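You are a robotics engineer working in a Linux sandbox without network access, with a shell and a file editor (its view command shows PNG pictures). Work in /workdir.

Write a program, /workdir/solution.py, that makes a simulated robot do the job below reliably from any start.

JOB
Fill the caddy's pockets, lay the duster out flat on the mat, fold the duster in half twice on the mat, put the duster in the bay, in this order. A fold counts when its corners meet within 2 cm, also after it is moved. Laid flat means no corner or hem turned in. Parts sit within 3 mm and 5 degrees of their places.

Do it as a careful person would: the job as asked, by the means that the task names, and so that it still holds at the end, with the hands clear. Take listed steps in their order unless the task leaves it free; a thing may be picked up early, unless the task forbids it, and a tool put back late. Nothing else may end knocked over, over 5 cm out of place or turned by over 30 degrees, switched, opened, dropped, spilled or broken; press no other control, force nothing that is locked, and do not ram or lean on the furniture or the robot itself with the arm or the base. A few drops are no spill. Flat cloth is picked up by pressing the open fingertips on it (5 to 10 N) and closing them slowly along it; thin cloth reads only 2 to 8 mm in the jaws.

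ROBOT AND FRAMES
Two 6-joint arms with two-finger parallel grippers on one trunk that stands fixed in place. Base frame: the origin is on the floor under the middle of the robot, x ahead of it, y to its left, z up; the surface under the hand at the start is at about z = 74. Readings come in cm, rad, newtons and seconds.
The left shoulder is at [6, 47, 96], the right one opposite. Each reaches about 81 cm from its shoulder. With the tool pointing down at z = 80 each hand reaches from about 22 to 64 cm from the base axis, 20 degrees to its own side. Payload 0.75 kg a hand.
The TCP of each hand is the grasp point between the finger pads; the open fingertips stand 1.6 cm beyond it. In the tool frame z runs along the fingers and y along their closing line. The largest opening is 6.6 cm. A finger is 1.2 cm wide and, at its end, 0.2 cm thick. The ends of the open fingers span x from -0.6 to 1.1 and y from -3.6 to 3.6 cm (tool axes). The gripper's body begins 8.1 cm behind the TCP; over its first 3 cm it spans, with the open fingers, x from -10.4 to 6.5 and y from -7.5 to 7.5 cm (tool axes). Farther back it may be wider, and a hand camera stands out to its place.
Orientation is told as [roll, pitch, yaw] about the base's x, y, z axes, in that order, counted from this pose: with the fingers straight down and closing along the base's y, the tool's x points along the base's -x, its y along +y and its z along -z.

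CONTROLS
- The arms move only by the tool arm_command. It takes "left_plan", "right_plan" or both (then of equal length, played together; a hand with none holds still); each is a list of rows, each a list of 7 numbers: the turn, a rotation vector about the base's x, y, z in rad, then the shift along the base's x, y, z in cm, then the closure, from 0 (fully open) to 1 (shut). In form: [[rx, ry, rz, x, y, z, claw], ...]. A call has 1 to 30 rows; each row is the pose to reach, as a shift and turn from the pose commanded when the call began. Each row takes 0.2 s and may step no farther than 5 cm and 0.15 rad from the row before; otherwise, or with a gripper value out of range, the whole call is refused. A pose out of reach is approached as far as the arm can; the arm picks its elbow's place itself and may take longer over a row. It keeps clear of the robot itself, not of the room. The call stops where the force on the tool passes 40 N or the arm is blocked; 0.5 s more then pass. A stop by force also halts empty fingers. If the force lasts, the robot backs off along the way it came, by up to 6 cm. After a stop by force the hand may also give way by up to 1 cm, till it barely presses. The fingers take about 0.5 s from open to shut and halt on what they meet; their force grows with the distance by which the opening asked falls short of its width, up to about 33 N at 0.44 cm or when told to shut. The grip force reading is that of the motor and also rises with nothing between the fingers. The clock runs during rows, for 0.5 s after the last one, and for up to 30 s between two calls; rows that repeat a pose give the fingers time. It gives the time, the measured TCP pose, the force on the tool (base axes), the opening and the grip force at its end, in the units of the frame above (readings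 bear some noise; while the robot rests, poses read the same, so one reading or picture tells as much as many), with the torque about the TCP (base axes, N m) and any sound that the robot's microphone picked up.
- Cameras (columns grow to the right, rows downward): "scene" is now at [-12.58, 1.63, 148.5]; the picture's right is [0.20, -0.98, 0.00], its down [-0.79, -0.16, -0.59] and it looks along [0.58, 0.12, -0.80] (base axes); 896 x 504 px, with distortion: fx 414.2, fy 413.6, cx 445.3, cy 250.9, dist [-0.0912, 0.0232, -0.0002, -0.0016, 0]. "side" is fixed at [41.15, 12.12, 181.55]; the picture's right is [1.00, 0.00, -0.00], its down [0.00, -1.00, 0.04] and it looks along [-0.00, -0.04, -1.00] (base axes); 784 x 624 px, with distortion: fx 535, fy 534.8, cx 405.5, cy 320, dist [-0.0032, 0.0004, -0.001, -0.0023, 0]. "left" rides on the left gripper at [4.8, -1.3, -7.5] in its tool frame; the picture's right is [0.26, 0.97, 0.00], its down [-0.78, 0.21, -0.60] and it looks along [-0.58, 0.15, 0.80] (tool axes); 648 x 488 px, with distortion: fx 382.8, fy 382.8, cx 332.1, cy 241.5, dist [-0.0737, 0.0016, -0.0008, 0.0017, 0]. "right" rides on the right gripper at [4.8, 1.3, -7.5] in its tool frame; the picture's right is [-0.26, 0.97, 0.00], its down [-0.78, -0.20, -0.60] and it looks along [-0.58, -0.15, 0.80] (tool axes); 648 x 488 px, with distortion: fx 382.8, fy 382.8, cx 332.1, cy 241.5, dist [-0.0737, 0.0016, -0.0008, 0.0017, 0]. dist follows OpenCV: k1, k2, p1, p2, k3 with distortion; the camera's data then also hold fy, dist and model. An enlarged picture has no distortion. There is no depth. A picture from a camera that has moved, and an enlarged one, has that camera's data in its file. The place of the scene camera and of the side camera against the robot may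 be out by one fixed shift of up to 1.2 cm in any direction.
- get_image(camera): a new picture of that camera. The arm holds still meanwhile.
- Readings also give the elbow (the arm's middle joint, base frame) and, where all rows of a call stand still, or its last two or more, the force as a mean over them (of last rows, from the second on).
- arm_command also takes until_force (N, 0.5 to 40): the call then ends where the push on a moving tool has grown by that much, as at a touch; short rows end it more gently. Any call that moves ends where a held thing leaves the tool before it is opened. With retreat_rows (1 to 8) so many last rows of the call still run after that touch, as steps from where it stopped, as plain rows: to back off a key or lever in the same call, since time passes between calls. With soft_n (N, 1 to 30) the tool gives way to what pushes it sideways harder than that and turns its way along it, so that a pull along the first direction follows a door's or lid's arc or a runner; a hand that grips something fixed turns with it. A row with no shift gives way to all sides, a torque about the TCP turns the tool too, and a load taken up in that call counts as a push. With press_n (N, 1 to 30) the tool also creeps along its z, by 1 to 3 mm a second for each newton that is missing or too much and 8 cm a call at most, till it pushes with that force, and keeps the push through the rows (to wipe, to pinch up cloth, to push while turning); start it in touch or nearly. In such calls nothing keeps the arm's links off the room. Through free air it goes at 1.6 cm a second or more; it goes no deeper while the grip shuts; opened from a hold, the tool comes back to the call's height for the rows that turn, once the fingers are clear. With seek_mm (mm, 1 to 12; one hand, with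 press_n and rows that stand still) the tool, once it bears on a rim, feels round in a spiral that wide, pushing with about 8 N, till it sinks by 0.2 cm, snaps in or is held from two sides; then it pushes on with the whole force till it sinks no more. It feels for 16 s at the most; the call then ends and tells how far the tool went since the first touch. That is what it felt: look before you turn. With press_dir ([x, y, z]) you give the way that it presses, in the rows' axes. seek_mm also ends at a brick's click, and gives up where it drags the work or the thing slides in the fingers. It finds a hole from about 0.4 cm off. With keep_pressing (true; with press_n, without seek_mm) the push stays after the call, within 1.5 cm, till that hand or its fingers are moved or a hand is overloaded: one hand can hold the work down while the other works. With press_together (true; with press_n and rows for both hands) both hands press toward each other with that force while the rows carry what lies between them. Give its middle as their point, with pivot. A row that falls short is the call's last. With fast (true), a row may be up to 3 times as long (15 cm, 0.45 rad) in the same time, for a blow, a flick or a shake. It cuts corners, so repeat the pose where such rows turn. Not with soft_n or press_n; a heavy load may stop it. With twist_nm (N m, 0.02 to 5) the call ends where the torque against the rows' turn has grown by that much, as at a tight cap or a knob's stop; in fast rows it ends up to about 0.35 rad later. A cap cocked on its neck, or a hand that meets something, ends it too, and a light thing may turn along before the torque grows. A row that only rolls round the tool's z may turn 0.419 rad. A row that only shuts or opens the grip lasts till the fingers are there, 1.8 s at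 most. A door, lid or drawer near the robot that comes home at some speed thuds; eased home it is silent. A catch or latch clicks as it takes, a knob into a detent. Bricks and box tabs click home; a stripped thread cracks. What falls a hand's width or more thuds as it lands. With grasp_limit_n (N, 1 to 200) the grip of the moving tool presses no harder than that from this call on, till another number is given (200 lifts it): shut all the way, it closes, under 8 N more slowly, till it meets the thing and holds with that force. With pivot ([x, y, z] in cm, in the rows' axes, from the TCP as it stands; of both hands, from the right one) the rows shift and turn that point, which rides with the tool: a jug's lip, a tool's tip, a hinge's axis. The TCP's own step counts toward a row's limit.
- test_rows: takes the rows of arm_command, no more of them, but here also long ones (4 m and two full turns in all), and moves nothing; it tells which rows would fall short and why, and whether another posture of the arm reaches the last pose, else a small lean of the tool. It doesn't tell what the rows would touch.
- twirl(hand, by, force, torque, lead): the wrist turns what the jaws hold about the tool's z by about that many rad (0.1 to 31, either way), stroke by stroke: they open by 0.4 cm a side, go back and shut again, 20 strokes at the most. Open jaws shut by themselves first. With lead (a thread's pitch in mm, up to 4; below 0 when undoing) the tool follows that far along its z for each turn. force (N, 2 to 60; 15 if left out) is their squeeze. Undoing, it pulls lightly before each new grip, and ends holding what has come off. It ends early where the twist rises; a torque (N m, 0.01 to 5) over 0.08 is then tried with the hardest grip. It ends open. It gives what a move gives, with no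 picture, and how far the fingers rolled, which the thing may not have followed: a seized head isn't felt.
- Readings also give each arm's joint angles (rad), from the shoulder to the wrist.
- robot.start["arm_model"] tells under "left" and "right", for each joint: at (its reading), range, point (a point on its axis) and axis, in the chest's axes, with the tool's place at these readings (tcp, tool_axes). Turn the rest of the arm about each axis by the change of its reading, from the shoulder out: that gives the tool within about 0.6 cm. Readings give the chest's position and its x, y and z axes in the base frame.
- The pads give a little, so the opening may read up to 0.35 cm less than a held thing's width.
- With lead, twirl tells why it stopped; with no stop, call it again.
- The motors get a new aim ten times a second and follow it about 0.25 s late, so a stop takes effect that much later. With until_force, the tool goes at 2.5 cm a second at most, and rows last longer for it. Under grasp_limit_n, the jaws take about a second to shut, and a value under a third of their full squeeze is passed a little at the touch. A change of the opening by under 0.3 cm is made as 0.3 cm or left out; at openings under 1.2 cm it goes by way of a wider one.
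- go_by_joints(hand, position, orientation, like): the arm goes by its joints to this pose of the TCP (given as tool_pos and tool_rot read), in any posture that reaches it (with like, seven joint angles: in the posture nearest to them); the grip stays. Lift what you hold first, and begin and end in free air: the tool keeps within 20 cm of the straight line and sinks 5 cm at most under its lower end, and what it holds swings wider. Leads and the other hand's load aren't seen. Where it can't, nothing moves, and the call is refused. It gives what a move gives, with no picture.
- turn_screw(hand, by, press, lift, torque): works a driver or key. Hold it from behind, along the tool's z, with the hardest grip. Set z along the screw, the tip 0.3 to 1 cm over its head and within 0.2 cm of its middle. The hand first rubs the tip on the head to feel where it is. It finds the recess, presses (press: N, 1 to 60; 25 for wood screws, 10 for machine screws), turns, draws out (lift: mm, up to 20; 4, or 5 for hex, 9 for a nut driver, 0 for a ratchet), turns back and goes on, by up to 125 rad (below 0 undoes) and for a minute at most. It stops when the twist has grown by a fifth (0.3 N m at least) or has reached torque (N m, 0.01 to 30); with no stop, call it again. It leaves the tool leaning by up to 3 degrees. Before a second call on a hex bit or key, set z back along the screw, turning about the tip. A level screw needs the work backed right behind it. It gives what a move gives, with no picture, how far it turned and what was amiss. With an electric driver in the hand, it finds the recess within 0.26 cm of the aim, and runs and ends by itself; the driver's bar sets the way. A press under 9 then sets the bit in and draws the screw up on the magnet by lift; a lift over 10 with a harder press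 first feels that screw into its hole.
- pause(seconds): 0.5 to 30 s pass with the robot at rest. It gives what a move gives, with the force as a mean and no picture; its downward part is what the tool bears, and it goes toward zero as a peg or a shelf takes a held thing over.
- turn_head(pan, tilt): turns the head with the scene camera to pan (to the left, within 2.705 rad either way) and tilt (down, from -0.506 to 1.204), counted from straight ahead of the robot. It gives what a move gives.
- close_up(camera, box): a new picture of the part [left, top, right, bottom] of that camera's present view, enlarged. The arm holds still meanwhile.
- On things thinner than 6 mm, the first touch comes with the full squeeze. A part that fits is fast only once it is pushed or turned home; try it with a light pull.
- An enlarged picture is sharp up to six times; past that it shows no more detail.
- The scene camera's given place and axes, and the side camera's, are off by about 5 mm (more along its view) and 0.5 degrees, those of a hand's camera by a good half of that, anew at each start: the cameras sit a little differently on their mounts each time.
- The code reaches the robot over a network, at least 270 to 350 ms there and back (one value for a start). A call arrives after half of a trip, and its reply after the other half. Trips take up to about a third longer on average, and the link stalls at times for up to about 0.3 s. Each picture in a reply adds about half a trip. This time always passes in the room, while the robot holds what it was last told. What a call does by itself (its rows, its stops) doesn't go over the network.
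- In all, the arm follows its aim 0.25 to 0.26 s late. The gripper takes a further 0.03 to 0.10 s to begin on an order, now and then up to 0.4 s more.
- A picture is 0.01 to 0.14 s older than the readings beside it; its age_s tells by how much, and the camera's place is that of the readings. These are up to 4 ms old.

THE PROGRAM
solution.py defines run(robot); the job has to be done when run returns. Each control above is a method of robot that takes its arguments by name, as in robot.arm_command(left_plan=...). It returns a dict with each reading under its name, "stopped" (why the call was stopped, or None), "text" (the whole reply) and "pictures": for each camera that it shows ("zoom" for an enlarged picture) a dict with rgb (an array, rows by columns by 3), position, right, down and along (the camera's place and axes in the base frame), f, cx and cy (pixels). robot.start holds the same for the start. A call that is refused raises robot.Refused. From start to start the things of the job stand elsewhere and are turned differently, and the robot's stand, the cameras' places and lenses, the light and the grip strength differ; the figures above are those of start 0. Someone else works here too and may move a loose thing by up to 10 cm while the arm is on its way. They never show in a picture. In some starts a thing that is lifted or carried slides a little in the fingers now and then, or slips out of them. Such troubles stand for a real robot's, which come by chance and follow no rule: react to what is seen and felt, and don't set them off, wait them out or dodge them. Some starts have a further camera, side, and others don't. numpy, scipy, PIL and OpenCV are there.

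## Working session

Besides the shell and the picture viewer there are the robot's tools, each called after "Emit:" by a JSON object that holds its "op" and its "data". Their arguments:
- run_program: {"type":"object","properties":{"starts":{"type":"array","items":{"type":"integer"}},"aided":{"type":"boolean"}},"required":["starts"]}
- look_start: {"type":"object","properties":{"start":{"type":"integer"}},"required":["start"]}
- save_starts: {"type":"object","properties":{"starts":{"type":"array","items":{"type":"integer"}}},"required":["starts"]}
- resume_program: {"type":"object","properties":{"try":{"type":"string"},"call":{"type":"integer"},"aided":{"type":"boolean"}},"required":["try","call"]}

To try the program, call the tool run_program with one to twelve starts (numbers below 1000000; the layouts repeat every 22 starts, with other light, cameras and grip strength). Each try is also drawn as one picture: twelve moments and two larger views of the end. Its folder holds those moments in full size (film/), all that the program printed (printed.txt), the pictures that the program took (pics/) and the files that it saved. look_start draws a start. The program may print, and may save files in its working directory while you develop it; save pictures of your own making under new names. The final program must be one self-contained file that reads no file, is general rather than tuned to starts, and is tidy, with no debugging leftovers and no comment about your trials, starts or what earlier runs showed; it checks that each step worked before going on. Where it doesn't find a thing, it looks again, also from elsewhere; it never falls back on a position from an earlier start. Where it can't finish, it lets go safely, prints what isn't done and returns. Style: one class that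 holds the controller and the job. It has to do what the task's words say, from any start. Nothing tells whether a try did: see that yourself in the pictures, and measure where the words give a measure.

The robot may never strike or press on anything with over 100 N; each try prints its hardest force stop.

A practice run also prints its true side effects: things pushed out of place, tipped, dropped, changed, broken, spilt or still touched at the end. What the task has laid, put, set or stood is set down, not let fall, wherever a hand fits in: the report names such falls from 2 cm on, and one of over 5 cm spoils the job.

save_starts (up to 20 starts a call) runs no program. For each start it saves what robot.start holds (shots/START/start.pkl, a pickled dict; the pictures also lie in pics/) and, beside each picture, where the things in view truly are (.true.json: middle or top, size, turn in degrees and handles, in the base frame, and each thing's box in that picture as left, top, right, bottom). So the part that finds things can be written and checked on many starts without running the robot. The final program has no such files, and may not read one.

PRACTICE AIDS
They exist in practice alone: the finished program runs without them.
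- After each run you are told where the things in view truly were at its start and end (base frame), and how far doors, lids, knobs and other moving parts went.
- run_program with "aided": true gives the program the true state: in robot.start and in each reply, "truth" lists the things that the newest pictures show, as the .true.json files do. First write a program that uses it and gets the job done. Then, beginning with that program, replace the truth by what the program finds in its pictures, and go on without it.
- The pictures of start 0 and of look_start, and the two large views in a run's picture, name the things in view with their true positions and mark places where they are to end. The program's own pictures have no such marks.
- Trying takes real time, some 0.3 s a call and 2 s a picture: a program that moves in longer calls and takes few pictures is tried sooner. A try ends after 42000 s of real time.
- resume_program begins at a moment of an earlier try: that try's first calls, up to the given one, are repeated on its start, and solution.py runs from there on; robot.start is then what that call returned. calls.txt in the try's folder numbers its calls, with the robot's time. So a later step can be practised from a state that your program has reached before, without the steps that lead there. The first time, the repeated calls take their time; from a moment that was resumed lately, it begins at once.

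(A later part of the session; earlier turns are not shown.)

View /workdir/v/s.png

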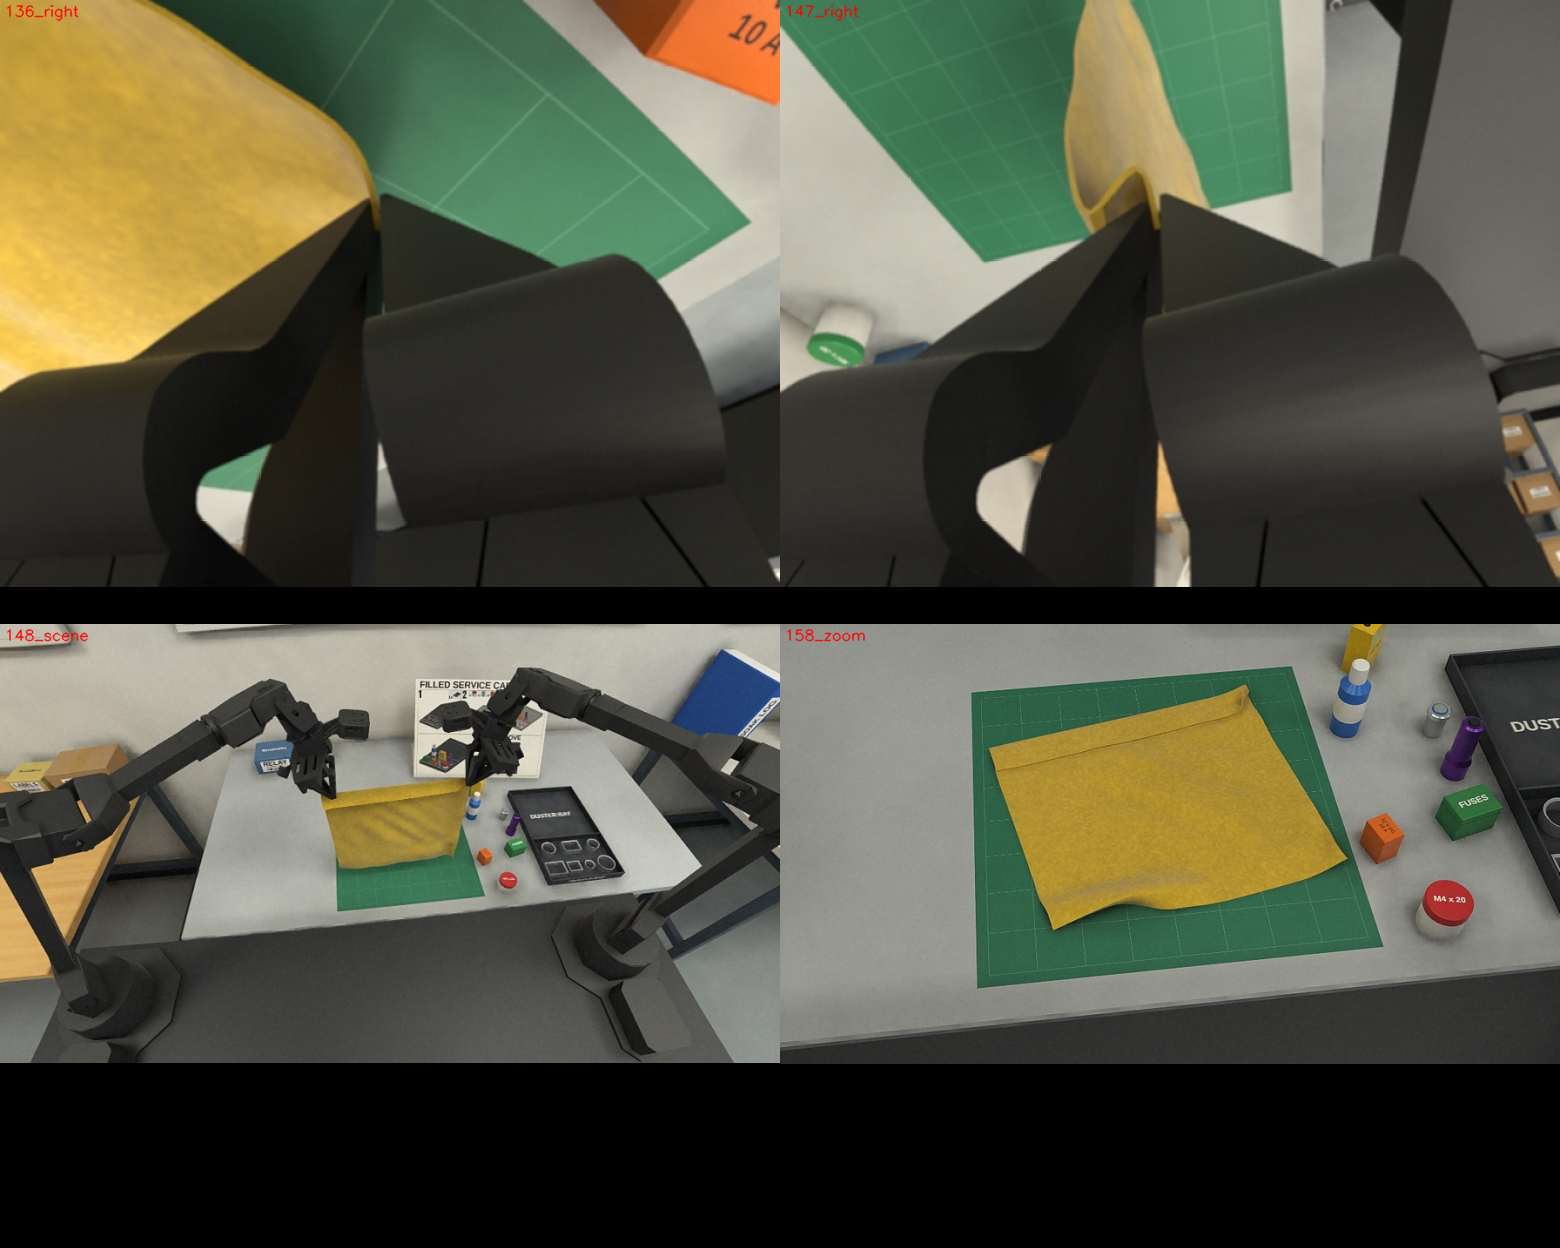

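```bash
cd /workdir; ls; ls src dev; wc -l src/*.py; cat src/f_duster.py
```

```text
cache
dev
pics
runs
shots
solution.py
src
start0
v
dev:
__pycache__
build.py
cal.pkl
cl.py
cl2.py
cl3.py
corner.py
dbg.py
ear.py
f_old.py
job.py
last.py
lib.py
multi.py
pa.py
pick.py
pv.py
rep.py
sheet.py
states.py
t1.py
t10.py
t11.py
t12.py
t13.py
t14.py
t15.py
t16.py
t17.py
t18.py
t19.py
t2.py
t20.py
t21.py
t22.py
t23.py
t24.py
t25.py
t26.py
t27.py
t3.py
t4.py
t5.py
t6.py
t7.py
t8.py
t9.py
tipdata.py
vis0.py

src:
a_geom.py
b_cloth.py
c_parts.py
d_ctrl.py
e_caddy.py
f_duster.py
  393 src/a_geom.py
  131 src/b_cloth.py
  321 src/c_parts.py
  202 src/d_ctrl.py
  295 src/e_caddy.py
  343 src/f_duster.py
 1685 total

    # ------------------------------------------------------------ handling cloth

    def tip(self, hand):
        place, axes = self.pose(hand)
        return place + tip_offset(axes)

    def is_clear(self, place, axes, gap):
        """Whether the gripper keeps off the table, the robot's deck and the back of the bench."""
        points = body(place, axes, gap)
        x, height = points[:, 0], points[:, 2] - TABLE
        base = min(norm(points[:, :2] - arm.shoulder[:2]).min() for arm in self.arms.values())
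        return not (np.any(height[16:] < 0.7) or np.any((x < 18.3) & (height < 9.5)) or base < 11.8
                    or np.any((x > self.mat.centre[0] + 22 + 0.3 * height) & (height < 28)))

    def stance(self, hand, spot, yaw, lean=0.0, gap=4.5):
        """A pose with level fingertips at the spot, leaning as near to the given angle as can be."""
        for tried in sorted(np.arange(-0.5, 0.78, 0.06), key=lambda angle: abs(angle - lean)):
            pose = tip_pose(spot, tool_axes(yaw, tried))
            if (reaches(self.arms[hand], *pose) and self.is_clear(*pose, gap)
                    and clearance(body(*pose, gap), self.blocks()) > 1.0):
                return pose
        return None

    def reaching(self, hand, spot, height, yaw, lean=0.0):
        """A pose with the fingertips at the spot: tilted and turned away from the shoulder as far as needed."""
        spot = at_height(spot, height)
        out = unit((spot - self.arms[hand].shoulder)[:2])
        twist = wrap(heading(out) - yaw)
        for short in np.arange(0, 30, 1.5):
            for tilt, share in sorted(product(np.arange(0, 1.2, 0.04), (0, 0.1, 0.25)), key=lambda c: c[0] + 3 * c[1]):
                axes = turn(tilt * np.r_[-across(out), 0]) @ tool_axes(yaw + share * twist, lean)
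                pose = tip_pose(spot - np.r_[short * out, 0], axes)
                if reaches(self.arms[hand], *pose) and self.is_clear(*pose, 0.0):
                    return pose
        return self.goal(hand)

    def carry(self, paths, speed=14.0, **options):
        """Lead the fingertips through waypoints (spot, height, yaw, lean)."""
        return self.travel({hand: [self.reaching(hand, *point) for point in path] for hand, path in paths.items()},
                           speed=speed, **options)

    def lay_down(self, paths, speed=14.0):
        """Carry the fingertips down through waypoints, making up on the way for how high they really are."""
        for points in zip(*paths.values()):
            poses = {hand: self.reaching(hand, *point) for hand, point in zip(paths, points)}
            self.travel({hand: [(place + (self.goal(hand)[0] - self.pose(hand)[0]) * UP, axes)]
                         for hand, (place, axes) in poses.items()}, speed=speed)

    def correct(self, poses, deeper=0.0):
        """Add what the tools lack of these poses to their command."""
        paths = {}
        for hand, (place, axes) in poses.items():
            now, goal = self.pose(hand), self.goal(hand)
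            paths[hand] = [(goal[0] + place - now[0] - deeper * UP, axes @ now[1].T @ goal[1])]
        self.travel(paths, speed=6, rest=1)

    def come_down(self, poses, gap, clear=8.0):
        """Bring open fingers over these poses, and gently down into them."""
        paths = {}
        for hand, (place, axes) in poses.items():
            start = self.goal(hand)[0]
            paths[hand] = [(np.r_[start[:2], max(start[2], place[2] + clear)],), (place + clear * UP, axes, gap),
                           (place + 1.5 * UP,)]
        self.travel(paths, rest=1)
        self.correct(poses, -0.6)
        self.correct(poses)

    def gather(self, hands, slide=np.zeros(3), **options):
        """Shut the fingers slowly along the cloth."""
        paths = {}
        for hand in hands:
            place, gap = self.goal(hand)[0], self.gap[hand]
            steps = [gap] * (4 if options else 1) + list(np.arange(gap - 0.65, 1.6, -0.65)) + [1.3, 0.55, 0.0]
            paths[hand] = [(place + slide * (1 - step / gap), None, step) for step in steps]
        self.travel(paths, **options)

    def holds_cloth(self, hand):
        return self.opening(hand) > 0.08

    def take_up(self, hands):
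        """Raise a pinch a little, and grip anew where the fingers have jammed short of full force."""
        low = {hand: self.pose(hand)[0] for hand in hands}
        self.travel({hand: [(self.goal(hand)[0] + 2.8 * UP,)] for hand in hands}, speed=8, rest=1)
        for hand in hands:
            self.aim[hand][0][2] = self.reading(hand)[0][2] + 0.7
        for _ in range(3):
            weak = [hand for hand in hands if self.holds_cloth(hand) and self.state[hand + "_grasp_force"] < 12]
            if not weak:
                break
            self.travel({hand: [(low[hand] + 0.3 * UP,), (), (None, None, 1.3), (None, None, 0.0), self.goal(hand)]
                         for hand in weak}, rest=1)

    def pinch(self, poses, gap=4.5, inward=None):
        """Press the open fingertips on the cloth and pinch it up. True if every hand has it.

        A hand that comes up empty tries again, a little nearer to the inward point if one is given.
        """
        empty = dict(poses)
        for _ in range(3):
            self.come_down(empty, gap)
            self.gather(empty, press_n=4, press_dir=[0, 0, -1])
            self.take_up(empty)
            empty = {hand: (place if inward is None else place + np.r_[1.2 * unit(inward - place[:2]), 0], axes)
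                     for hand, (place, axes) in empty.items() if not self.holds_cloth(hand)}
            if not empty:
                break
        return all(map(self.holds_cloth, poses))

    def straddle(self, hand, pose, gap):
        """Shut the fingers on what stands up between them, without pressing on the cloth below."""
        self.come_down({hand: pose}, gap, 5.0)
        self.gather([hand])
        self.take_up([hand])

    def smooth_out(self, hands, sweep):
        """Set a pinch down and open the fingers along the cloth, so that it lies flat again."""
        self.correct({hand: (self.pose(hand)[0] + (TABLE + 0.15 - self.tip(hand)[2]) * UP, self.pose(hand)[1])
                      for hand in hands}, 0.3)
        self.travel({hand: [(self.goal(hand)[0] + np.r_[sweep, 0], None, 4.5)] for hand in hands}, rows=4, rest=1)
        self.park(*hands)

    def let_go(self, hands, sweep=np.zeros(2)):
        """Open the fingers and draw them out of the cloth."""
        paths = {}
        for hand in hands:
            place = self.goal(hand)[0]
            paths[hand] = [(None, None, 2.2), (place + np.r_[sweep, 0.5], None, 3.2), (place + np.r_[1.3 * sweep, 7],)]
        self.travel(paths, speed=8)
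        self.park(*hands)

    # ------------------------------------------------------------ opening the duster

    def see_duster(self):
        """The duster's outline from an enlarged picture, looking round for it if need be."""
        region = square(self.mat.centre + [0, 1], [24, 32])
        for _ in range(3):
            duster = find_duster(self.scene(at_height(region, 0.0)), self.mat)
            if duster and duster.whole:
                return duster
            duster = find_duster(self.scene(), self.mat)
            if duster:
                region = square(duster.centre, 27)
        return duster

    def work_centre(self, on_mat=True):
        """The place for the open duster that both arms reach best: wholly on the mat, or anywhere near it."""
        room = np.full(2, MAT_HALF - CLOTH / 2 - 1.5) if on_mat else np.array([5.5, 14.0])
        return np.clip([43.5, 0.0], self.mat.centre - room, self.mat.centre + room)

    def pinch_near(self, hand, duster, tip, yaw, lean, within):
        """The best pinch at an outline's tip with both fingertips well on the cloth, and its cost."""
        offsets = np.mgrid[-7:7.1:0.35, -7:7.1:0.35].reshape(2, -1).T
        middles = tip.spot + offsets[depth_in(duster.outline, tip.spot + offsets) > 1.2]
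        parallax = np.clip(4 * tip.rough - 0.6, 0, 1.5) * unit(tip.spot - duster.view.place[:2])
        options = []
        for change in np.linspace(-within, within, 13):
            ends = square([0, 0], [1.05, 2.25], yaw + change)
            depth = depth_in(duster.outline, middles + np.vstack([ends, ends + parallax])[:, None]).min(0)
            costs = norm(middles - tip.spot) + 6 * np.maximum(0.7 - depth, 0)
            if len(costs):
                options.append((costs.min() + 1.2 * abs(change), middles[costs.argmin()], yaw + change))
        for cost, middle, facing in sorted(options, key=lambda option: option[0]):
            pose = self.stance(hand, at_height(middle, 0.3), facing, lean)
            if pose:
                return Bag(pose=pose, cost=cost, yaw=facing)
        return None

    def pinch_pair(self, duster, tips):
        """Pinches for both hands at two tips of the outline, facing one another, or None."""
        line = np.pi / 2 + wrap(heading(tips[LEFT].spot - tips[RIGHT].spot) - np.pi / 2)
        if abs(line - np.pi / 2) > 1.9:
            return None
        for lean in (0.3, 0.7):
            grips = {hand: self.pinch_near(hand, duster, tips[hand], line - np.pi * (hand == LEFT), lean, 1.5)
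                     for hand in SIDE}
            if not all(grips.values()):
                return None
            if cdist(*(body(*grip.pose, 4.5) for grip in grips.values())).min() > 3:
                return grips
        return None

    def best_pair(self, duster, tips, whim):
        """The best two-handed pass that the arms can make, or None. With some whim it isn't always the same."""
        pairs = [(pair_merit(duster, a, b) + whim * self.dice.random(), a, b)
                 for a, b in permutations(tips, 2) if norm(a.spot - b.spot) > 14]
        best = None
        for merit, a, b in sorted(pairs, key=lambda pair: -pair[0])[:24]:
            grips = self.pinch_pair(duster, {LEFT: a, RIGHT: b}) if best is None or merit > best.merit else None
            if grips:
                merit -= 0.02 * sum(max(grip.cost - 3.5, 0) for grip in grips.values())
                if best is None or merit > best.merit:
                    best = Bag(merit=merit, grips=grips, way=np.sign((duster.centre - a.spot) @ across(a.spot - b.spot)))
        return best

    def best_single(self, duster, tips):
        """The tip that is most likely a corner, as a hand and its pinch."""
        for tip in sorted(tips, key=lambda tip: -tip.odds - 0.02 * norm(tip.spot - duster.centre)):
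            for hand in SIDE:
                grip = self.pinch_near(hand, duster, tip, heading(tip.spot - self.arms[hand].shoulder[:2]), 0.0, 1.5)
                if grip:
                    return hand, grip
        return None

    def apart(self, lines):
        """Waypoints for both hands at the ends of level lines (centre, width, height, and heading if not along y)."""
        paths = {hand: [] for hand in SIDE}
        for (centre, width, height, *line), hand in product(lines, SIDE):
            line, lean = line[0] if line else np.pi / 2, float(np.interp(width, [12, 22], [0.75, 0.3]))
            paths[hand].append((centre + SIDE[hand] * width / 2 * toward(line), height, line - np.pi * (hand == LEFT), lean))
        return paths

    def hand_span(self):
        return float(norm(self.tip(LEFT) - self.tip(RIGHT)))

    def hang_between(self, centre, width, height, **options):
        """Lift what both hands hold, and swing it square to the robot."""
        left, right = self.tip(LEFT)[:2], self.tip(RIGHT)[:2]
        start, twist = (left + right) / 2, wrap(heading(left - right) - np.pi / 2)
        self.carry(self.apart([(start + part ** 2 * (centre - start), width, part * height,
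                                np.pi / 2 + twist * (1 - part ** 2)) for part in np.linspace(0.25, 1, 4)]), **options)

    def pull_taut(self, centre, width, height):
        """Draw the hands apart till the cloth holds them back."""
        while width < 42 and width - self.hand_span() < 1.7 and all(map(self.holds_cloth, SIDE)):
            width += 2.0
            self.carry(self.apart([(centre, width, height)]), rest=1)
        return self.hand_span() + 0.8

    def spread(self, way, on_mat):
        """Hang the duster between both hands and lay it down, moving this way along x."""
        centre, width, way = self.work_centre(False), self.hand_span() + 0.8, np.array([way, 0])
        self.hang_between(centre - 8 * way, width, 30.0)
        width = self.pull_taut(centre - 8 * way, width, 30.0)
        end, top = self.work_centre(on_mat) + (CLOTH / 2 - 4.8) * way, 27.0 if on_mat else 29.0
        end[1] = max(end[1], self.mat.centre[1] - 27 + width / 2)
        self.carry(self.apart([(end - (top + 3) * way, width, top)]), rest=3)
        self.lay_down(self.apart([(end - back * way, width, height) for back, height in ((16, 14), (4, 3.2), (0, 1.0))]))
        self.smooth_out(SIDE, 2.6 * way)
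        self.laid = [end + [0, side * width / 2] for side in (1, -1)]

    def trail(self, duster, hand, grip):
        """Hang the duster from one pinch, so that it untwists, and trail it across the bench."""
        if not self.pinch({hand: grip.pose}, inward=duster.centre):
            self.park(hand)
            return
        start, end = self.work_centre(False) + {LEFT: [[1, -16], [-6, 22]], RIGHT: [[11, 14], [-10, -12]]}[hand]
        yaw = heading(start - self.arms[hand].shoulder[:2])
        self.carry({hand: [(self.tip(hand), 15.0, grip.yaw), ((self.tip(hand)[:2] + start) / 2, 36.0, yaw),
                           (start, 36.0, yaw)]}, speed=16)
        self.lay_down({hand: [(start + part * (end - start), height, yaw)
                              for part, height in ((0.5, 19.0), (0.9, 4.5), (1.0, 1.5))]})
        self.smooth_out([hand], 1.5 * unit(end - start))
        self.laid = [end, end]

    def turn_out(self, duster, shape, corner):
        """Grip a corner that stands up by its faces and turn the duster over, which bends it straight."""
        out = toward(shape.yaw + (corner + 0.5) * np.pi / 2)
        spot = square(shape.centre, shape.size / 2, shape.yaw)[corner] - 2.3 * out
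        hems = [(hand, other, Bag(spot=shape.corners[(corner + step) % 4], rough=0.0))
                for hand, other in permutations(SIDE) for step in (1, -1)]
        for hand, other, mate in sorted(hems, key=lambda hem: SIDE[hem[0]] * (hem[2].spot - spot)[1])[:3]:
            facing = heading(mate.spot - spot)
            pose = self.stance(hand, at_height(spot, 0.75), facing + wrap(heading(across(out)) - facing, np.pi), 0.3, 5.5)
            grip = self.pinch_near(other, duster, mate, facing + np.pi, 0.3, 0.5)
            if pose and grip:
                self.straddle(hand, pose, 5.5)
                self.pinch({other: grip.pose}, inward=duster.centre)
                self.spread(np.sign(SIDE[hand] * (shape.centre - spot) @ across(mate.spot - spot)), False)
                return True
        return False

    def open_further(self, duster, shape, stuck):
        """One pass toward a flat duster: between both hands if they can take it, else from one."""
        corner, tips = turned_in(shape), outline_tips(duster, self.laid)
        self.handled["turned in"] += corner is not None
        if corner is not None and self.handled["turned in"] % 3 != 1 and self.turn_out(duster, shape, corner):
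            return
        afresh = self.laid is None or (stuck % 4 == 3 and duster.area < 0.7 * CLOTH ** 2)
        plan = None if afresh else self.best_pair(duster, tips, 0.1 * min(stuck, 3))
        single = None if plan else self.best_single(duster, tips)
        if single:
            self.trail(duster, *single)
        elif plan and not self.pinch({hand: grip.pose for hand, grip in plan.grips.items()}, inward=duster.centre):
            self.smooth_out(SIDE, [0, 0])
        elif plan:
            self.spread(plan.way if corner is None else -plan.way, corner is None and duster.area > 0.8 * CLOTH ** 2)

    # ------------------------------------------------------------ folding

    def is_on_mat(self, shape):
        return bool(np.abs((shape.corners - self.mat.centre) @ about_z(self.mat.yaw)[:2, :2]).max() < MAT_HALF)

    def first_fold_pinches(self, shape):
        """Pinches at both ends of the flat duster's middle line, or None if it doesn't lie right."""
        if not (has_shape(shape, CLOTH, CLOTH, 1.0) and self.is_on_mat(shape) and abs(shape.yaw) < 0.35):
            return None
        far_left, near_left, near_right, far_right = shape.corners
        ends = {}
        for hand, far, near in ((LEFT, far_left, near_left), (RIGHT, far_right, near_right)):
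            slack = np.clip(CLOTH - 0.2 - norm(far - near), 0, 1) * np.sign(self.laid[0][0] - shape.centre[0])
            ends[hand] = (far + near) / 2 + (0.2 + slack / 2) * unit(far - near)
        line = heading(ends[LEFT] - ends[RIGHT])
        poses = {hand: self.stance(hand, at_height(ends[hand] - 2.2 * SIDE[hand] * toward(line), 0.3),
                                   line - np.pi * (hand == LEFT), 0.3) for hand in SIDE}
        return poses if all(poses.values()) else None

    def fold_lengthwise(self, poses):
        """Hang the duster from its middle line and lay it down with the crease toward the robot."""
        if not self.pinch(poses):
            self.smooth_out(SIDE, [0, 0])
            return
        width = self.hand_span() + 0.8
        end = np.array([np.clip(42, *(self.mat.centre[0] + np.array([-8, 8]))) - 6.0, self.work_centre()[1]])
        self.hang_between(end + [16, 0], width, 15.5, speed=10, rest=3)
        self.lay_down(self.apart([(end + [back, 0], width, height) for back, height in ((12, 12), (2, 3), (0, 1))]), 10)
        self.let_go(SIDE, np.array([-3.0, 0]))
        self.laid = [end + [0, side * width / 2] for side in (1, -1)]

    def fold_across(self, shape):
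        """Fold the strip in half toward the caddy.

        A pinch takes only the upper layer, except at the crease. So a ridge is raised there first;
        it runs across both layers, and the fingers then close on it at the strip's middle.
        """
        hand = LEFT if shape.centre[1] > 5 else RIGHT
        out = toward(shape.yaw)
        middle = shape.centre + 0.4 * across(out)
        crease = self.stance(hand, at_height(middle - (shape.size[0] / 2 - 1.7) * out, 0.3), shape.yaw, gap=6.5)
        ridge = self.stance(hand, at_height(middle, 0.45), shape.yaw)
        if not (crease and ridge and self.pinch({hand: crease}, 6.5)):
            self.park(hand)
            return
        self.travel({hand: [(crease[0] + 4 * UP,), (crease[0] + 0.3 * UP,), (None, None, 2.0), (crease[0] + 6 * UP,)]}, speed=7)
        self.straddle(hand, ridge, 4.5)
        if self.opening(hand) < 0.34:
            self.smooth_out([hand], [0, 0])
            return
        end = np.array([middle[0], self.work_centre()[1] - 12])
        self.carry({hand: [(middle, 11.0, shape.yaw), (end + [0, 15], 15.5, 0.0)]}, speed=10, rest=3)
        self.lay_down({hand: [(end + [0, back], height, 0.0) for back, height in ((11, 12), (2, 3.5), (0, 1.2))]}, 10)
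        self.let_go([hand], np.array([0, -3.0]))
        self.laid = [end + [side * CLOTH / 4, 0] for side in (1, -1)]
```

```bash
cd /workdir; cat src/d_ctrl.py
```

```text
# ---------------------------------------------------------------- the job

class CaddyJob:
    """The controller of the two arms and the cameras, and the job that they do."""

    def __init__(self, robot):
        self.robot = robot
        self.state = robot.start
        chest = np.array(self.state["chest position"], float)
        self.arms = {hand: arm_shape(self.state["arm_model"][hand], chest, SIDE[hand]) for hand in SIDE}
        self.aim = {hand: self.reading(hand) for hand in SIDE}
        self.gap = {hand: self.state[hand + "_opening"] for hand in SIDE}
        self.frame = {name: view_of(picture) for name, picture in self.state["pictures"].items()}
        self.scene_fix = (np.eye(3), np.zeros(3))
        self.shots = {hand: [] for hand in SIDE}
        self.mat = None
        self.caddy = None
        self.found = {}
        self.doubted = set()
        self.handled = Counter()
        self.laid = None
        self.dice = np.random.default_rng(0)

    # ------------------------------------------------------------ moving

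    def call(self, control, **arguments):
        reply = getattr(self.robot, control)(**arguments)
        if "left_tool_pos" in reply:
            self.state = reply
        return reply

    def note(self, text):
        print(text)

    def reading(self, hand):
        return (np.array(self.state[hand + "_tool_pos"], float),
                Rotation.from_euler("xyz", self.state[hand + "_tool_rot"]).as_matrix() @ DOWNWARD)

    def pose(self, hand):
        """Where the tool really is."""
        return true_pose(self.arms[hand], *self.reading(hand))

    def goal(self, hand):
        """Where the tool is told to be; it trails this by friction and load."""
        return true_pose(self.arms[hand], *self.aim[hand])

    def opening(self, hand):
        return self.state[hand + "_opening"]

    def travel(self, paths, speed=18.0, rows=1, rest=0, **options):
        """Lead hands through waypoints (place, axes, gap); None keeps a value. True unless stopped."""
        route = [{hand: (*self.goal(hand), self.gap[hand]) for hand in paths}]
        for points in zip(*paths.values()):
            ends = {hand: [old if new is None else new for old, new in zip(route[-1][hand], (*point, None, None, None))]
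                    for hand, point in zip(paths, points)}
            route += rows_between(self.arms, route[-1], ends, speed * ROW_TIME, 0.13, rows)
        plan, last = [], {hand: (*self.aim[hand], self.gap[hand]) for hand in paths}
        for row in route[1:]:
            ends = {hand: (*motor_pose(self.arms[hand], place, axes), gap) for hand, (place, axes, gap) in row.items()}
            plan += rows_between(self.arms, last, ends, 4.9, 0.146, 1)
            last = ends
        plan += plan[-1:] * rest
        return all(self.play(plan[first:first + 30], options) for first in range(0, len(plan), 30))

    def play(self, rows, options):
        plans = {hand + "_plan": [] for hand in rows[0]}
        for row in rows:
            for hand, (place, axes, gap) in row.items():
                change = np.r_[turn_of(axes @ self.aim[hand][1].T), place - self.aim[hand][0]]
                plans[hand + "_plan"].append([*change.tolist(), float(np.clip(1 - gap / FULL_GAP, 0, 1))])
        reply = self.call("arm_command", **plans, **options)
        stopped = reply["stopped"] or "out of reach" in reply["text"]
        if stopped:
            self.call("pause", seconds=0.5)
        for hand, (place, axes, gap) in rows[-1].items():
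            self.aim[hand] = self.reading(hand) if stopped else (place, axes)
            self.gap[hand] = gap
        return not stopped

    def move(self, hand, place=None, axes=None, gap=None, **options):
        return self.travel({hand: [(place, axes, gap)]}, **options)

    def shift(self, hand, offset, **options):
        return self.move(hand, self.goal(hand)[0] + offset, **options)

    def making_up(self, hand, pose):
        """The command for a pose, with what the tool now lacks of its command added."""
        now, goal = self.pose(hand), self.goal(hand)
        return goal[0] + pose[0] - now[0], pose[1] @ now[1].T @ goal[1]

    def steer(self, hand, pose, **options):
        return self.move(hand, *self.making_up(hand, pose), rest=1, **options)

    def park(self, *hands):
        """Take hands up and out of the scene camera's view of the table."""
        paths = {}
        for hand in hands:
            place, axes = self.goal(hand)
            home = self.arms[hand].shoulder + [24.0, 6.0 * SIDE[hand], 6.0]
            above = np.r_[place[:2], max(place[2], TABLE + 15)]
            paths[hand] = [(above, axes), (), (home, tool_axes(0.0), FULL_GAP)]
        self.travel(paths, speed=22, rest=1)
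        for hand in hands:
            if norm(self.reading(hand)[0] - self.aim[hand][0]) > 1.2:
                self.call("pause", seconds=0.5)
                self.aim[hand] = self.reading(hand)

    # ------------------------------------------------------------ looking

    def grab(self, camera, box=None):
        if box is None:
            self.frame[camera] = view_of(self.call("get_image", camera=camera)["pictures"][camera])
            return self.frame[camera]
        return view_of(self.call("close_up", camera=camera, box=box)["pictures"]["zoom"])

    def levelled(self, view):
        rotation, shift = self.scene_fix
        return posed(view, view.place + shift, rotation @ view.axes)

    def scene(self, points=None):
        """A picture of the scene camera: all of its view, or enlarged round these points."""
        if points is None:
            return self.levelled(self.grab("scene"))
        whole = self.levelled(self.frame["scene"])
        pixels = project(whole, points).reshape(-1, 2)
        size = np.array(whole.rgb.shape[1::-1])
        low = np.clip(pixels.min(0), 0, size - 40)
        high = np.clip(pixels.max(0), low + 39, size)
        return self.levelled(self.grab("scene", [int(value) for value in np.r_[low, high]]))

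    def shoot(self, hand):
        return Bag(view=self.grab(hand), reading=self.reading(hand))

    def glance(self, hand):
        return hand_view(self.arms[hand], self.shoot(hand))

    # ------------------------------------------------------------ calibrating

    def find_table(self):
        """Face the mat and level the scene camera on it."""
        for pan, tilt in ((-0.1, 0.9), (0.4, 0.8), (-0.6, 0.8), (0.0, 0.6)):
            self.call("turn_head", pan=pan, tilt=tilt)
            self.call("pause", seconds=0.5)
            self.mat = find_mat(self.scene())
            if self.mat is None:
                continue
            view = self.scene(at_height(square(self.mat.centre, 22), 0.0))
            found = align_to_mat(view, self.mat, at_height(self.mat.centre, 0.0), True)
            if found:
                self.scene_fix = (found[0].axes @ view.axes.T, found[0].place - view.place)
                return True
        return False

    def mat_viewpoints(self, hand, count):
        """Poses, as unlike one another as can be, from which the hand's camera sees the mat."""
        arm, rng, poses = self.arms[hand], np.random.default_rng(0), []
        for _ in range(4000):
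            place = at_height(self.mat.centre + rng.uniform([-22, -40], [12, 40]), rng.uniform(17, 27))
            axes = tool_axes(heading(place - arm.shoulder) + rng.uniform(-1.3, 1.3), rng.uniform(-0.3, 0.7))
            sight = axes @ [-0.45, 0, 0.89]
            spot = place[:2] - sight[:2] * (place[2] - TABLE + 3) / sight[2]
            if (np.abs(spot - self.mat.centre).max() < 14 and place[0] > 27 and place[1] * SIDE[hand] > -14
                    and reaches(arm, place, axes, 1.5)):
                poses.append((place, axes))
        angles = np.array([inverse(arm, *pose) for pose in poses]) * [2, 1, 1, 1, 1, 0.6]
        chosen = [int(norm(angles - np.median(angles, 0)).argmin())]
        while len(chosen) < count:
            chosen.append(int(norm(angles[:, None] - angles[chosen]).min(1).argmax()))
        order = chosen[:1]
        while len(order) < count:
            order.append(min(set(chosen) - set(order), key=lambda k: norm(angles[k] - angles[order[-1]])))
        return [poses[k] for k in order]

    def refit_arm(self, hand):
        """Find the joint offsets, base shift and camera mount that explain all pictures of the mat."""
        arm, shots = self.arms[hand], self.shots[hand]
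        doubt = np.repeat([0.04, 0.04, 0.9, 0.3, 0.006], 3)

        def residuals(errors):
            parts = [errors / doubt]
            for shot in shots:
                view = hand_view(arm, shot, errors)
                parts += [turn_of(view.axes @ shot.true.axes.T) / 0.0015, (view.place - shot.true.place) / 0.06]
            return np.concatenate(parts)

        fit = least_squares(residuals, arm.errors, loss="soft_l1", f_scale=2.0, x_scale=doubt)
        arm.errors = fit.x
        return float(np.median(np.abs(fit.fun[15:])))

    def calibrate(self, hand):
        arm = self.arms[hand]
        for place, axes in self.mat_viewpoints(hand, 8):
            self.move(hand, place, axes, FULL_GAP, speed=22, rest=3)
            shot = self.shoot(hand)
            found = align_to_mat(hand_view(arm, shot), self.mat, self.pose(hand)[0], len(self.shots[hand]) < 3)
            if found:
                shot.true = found[0]
                self.shots[hand].append(shot)
                spread = self.refit_arm(hand)
        return len(self.shots[hand]) >= 5 and spread < 1.5
```

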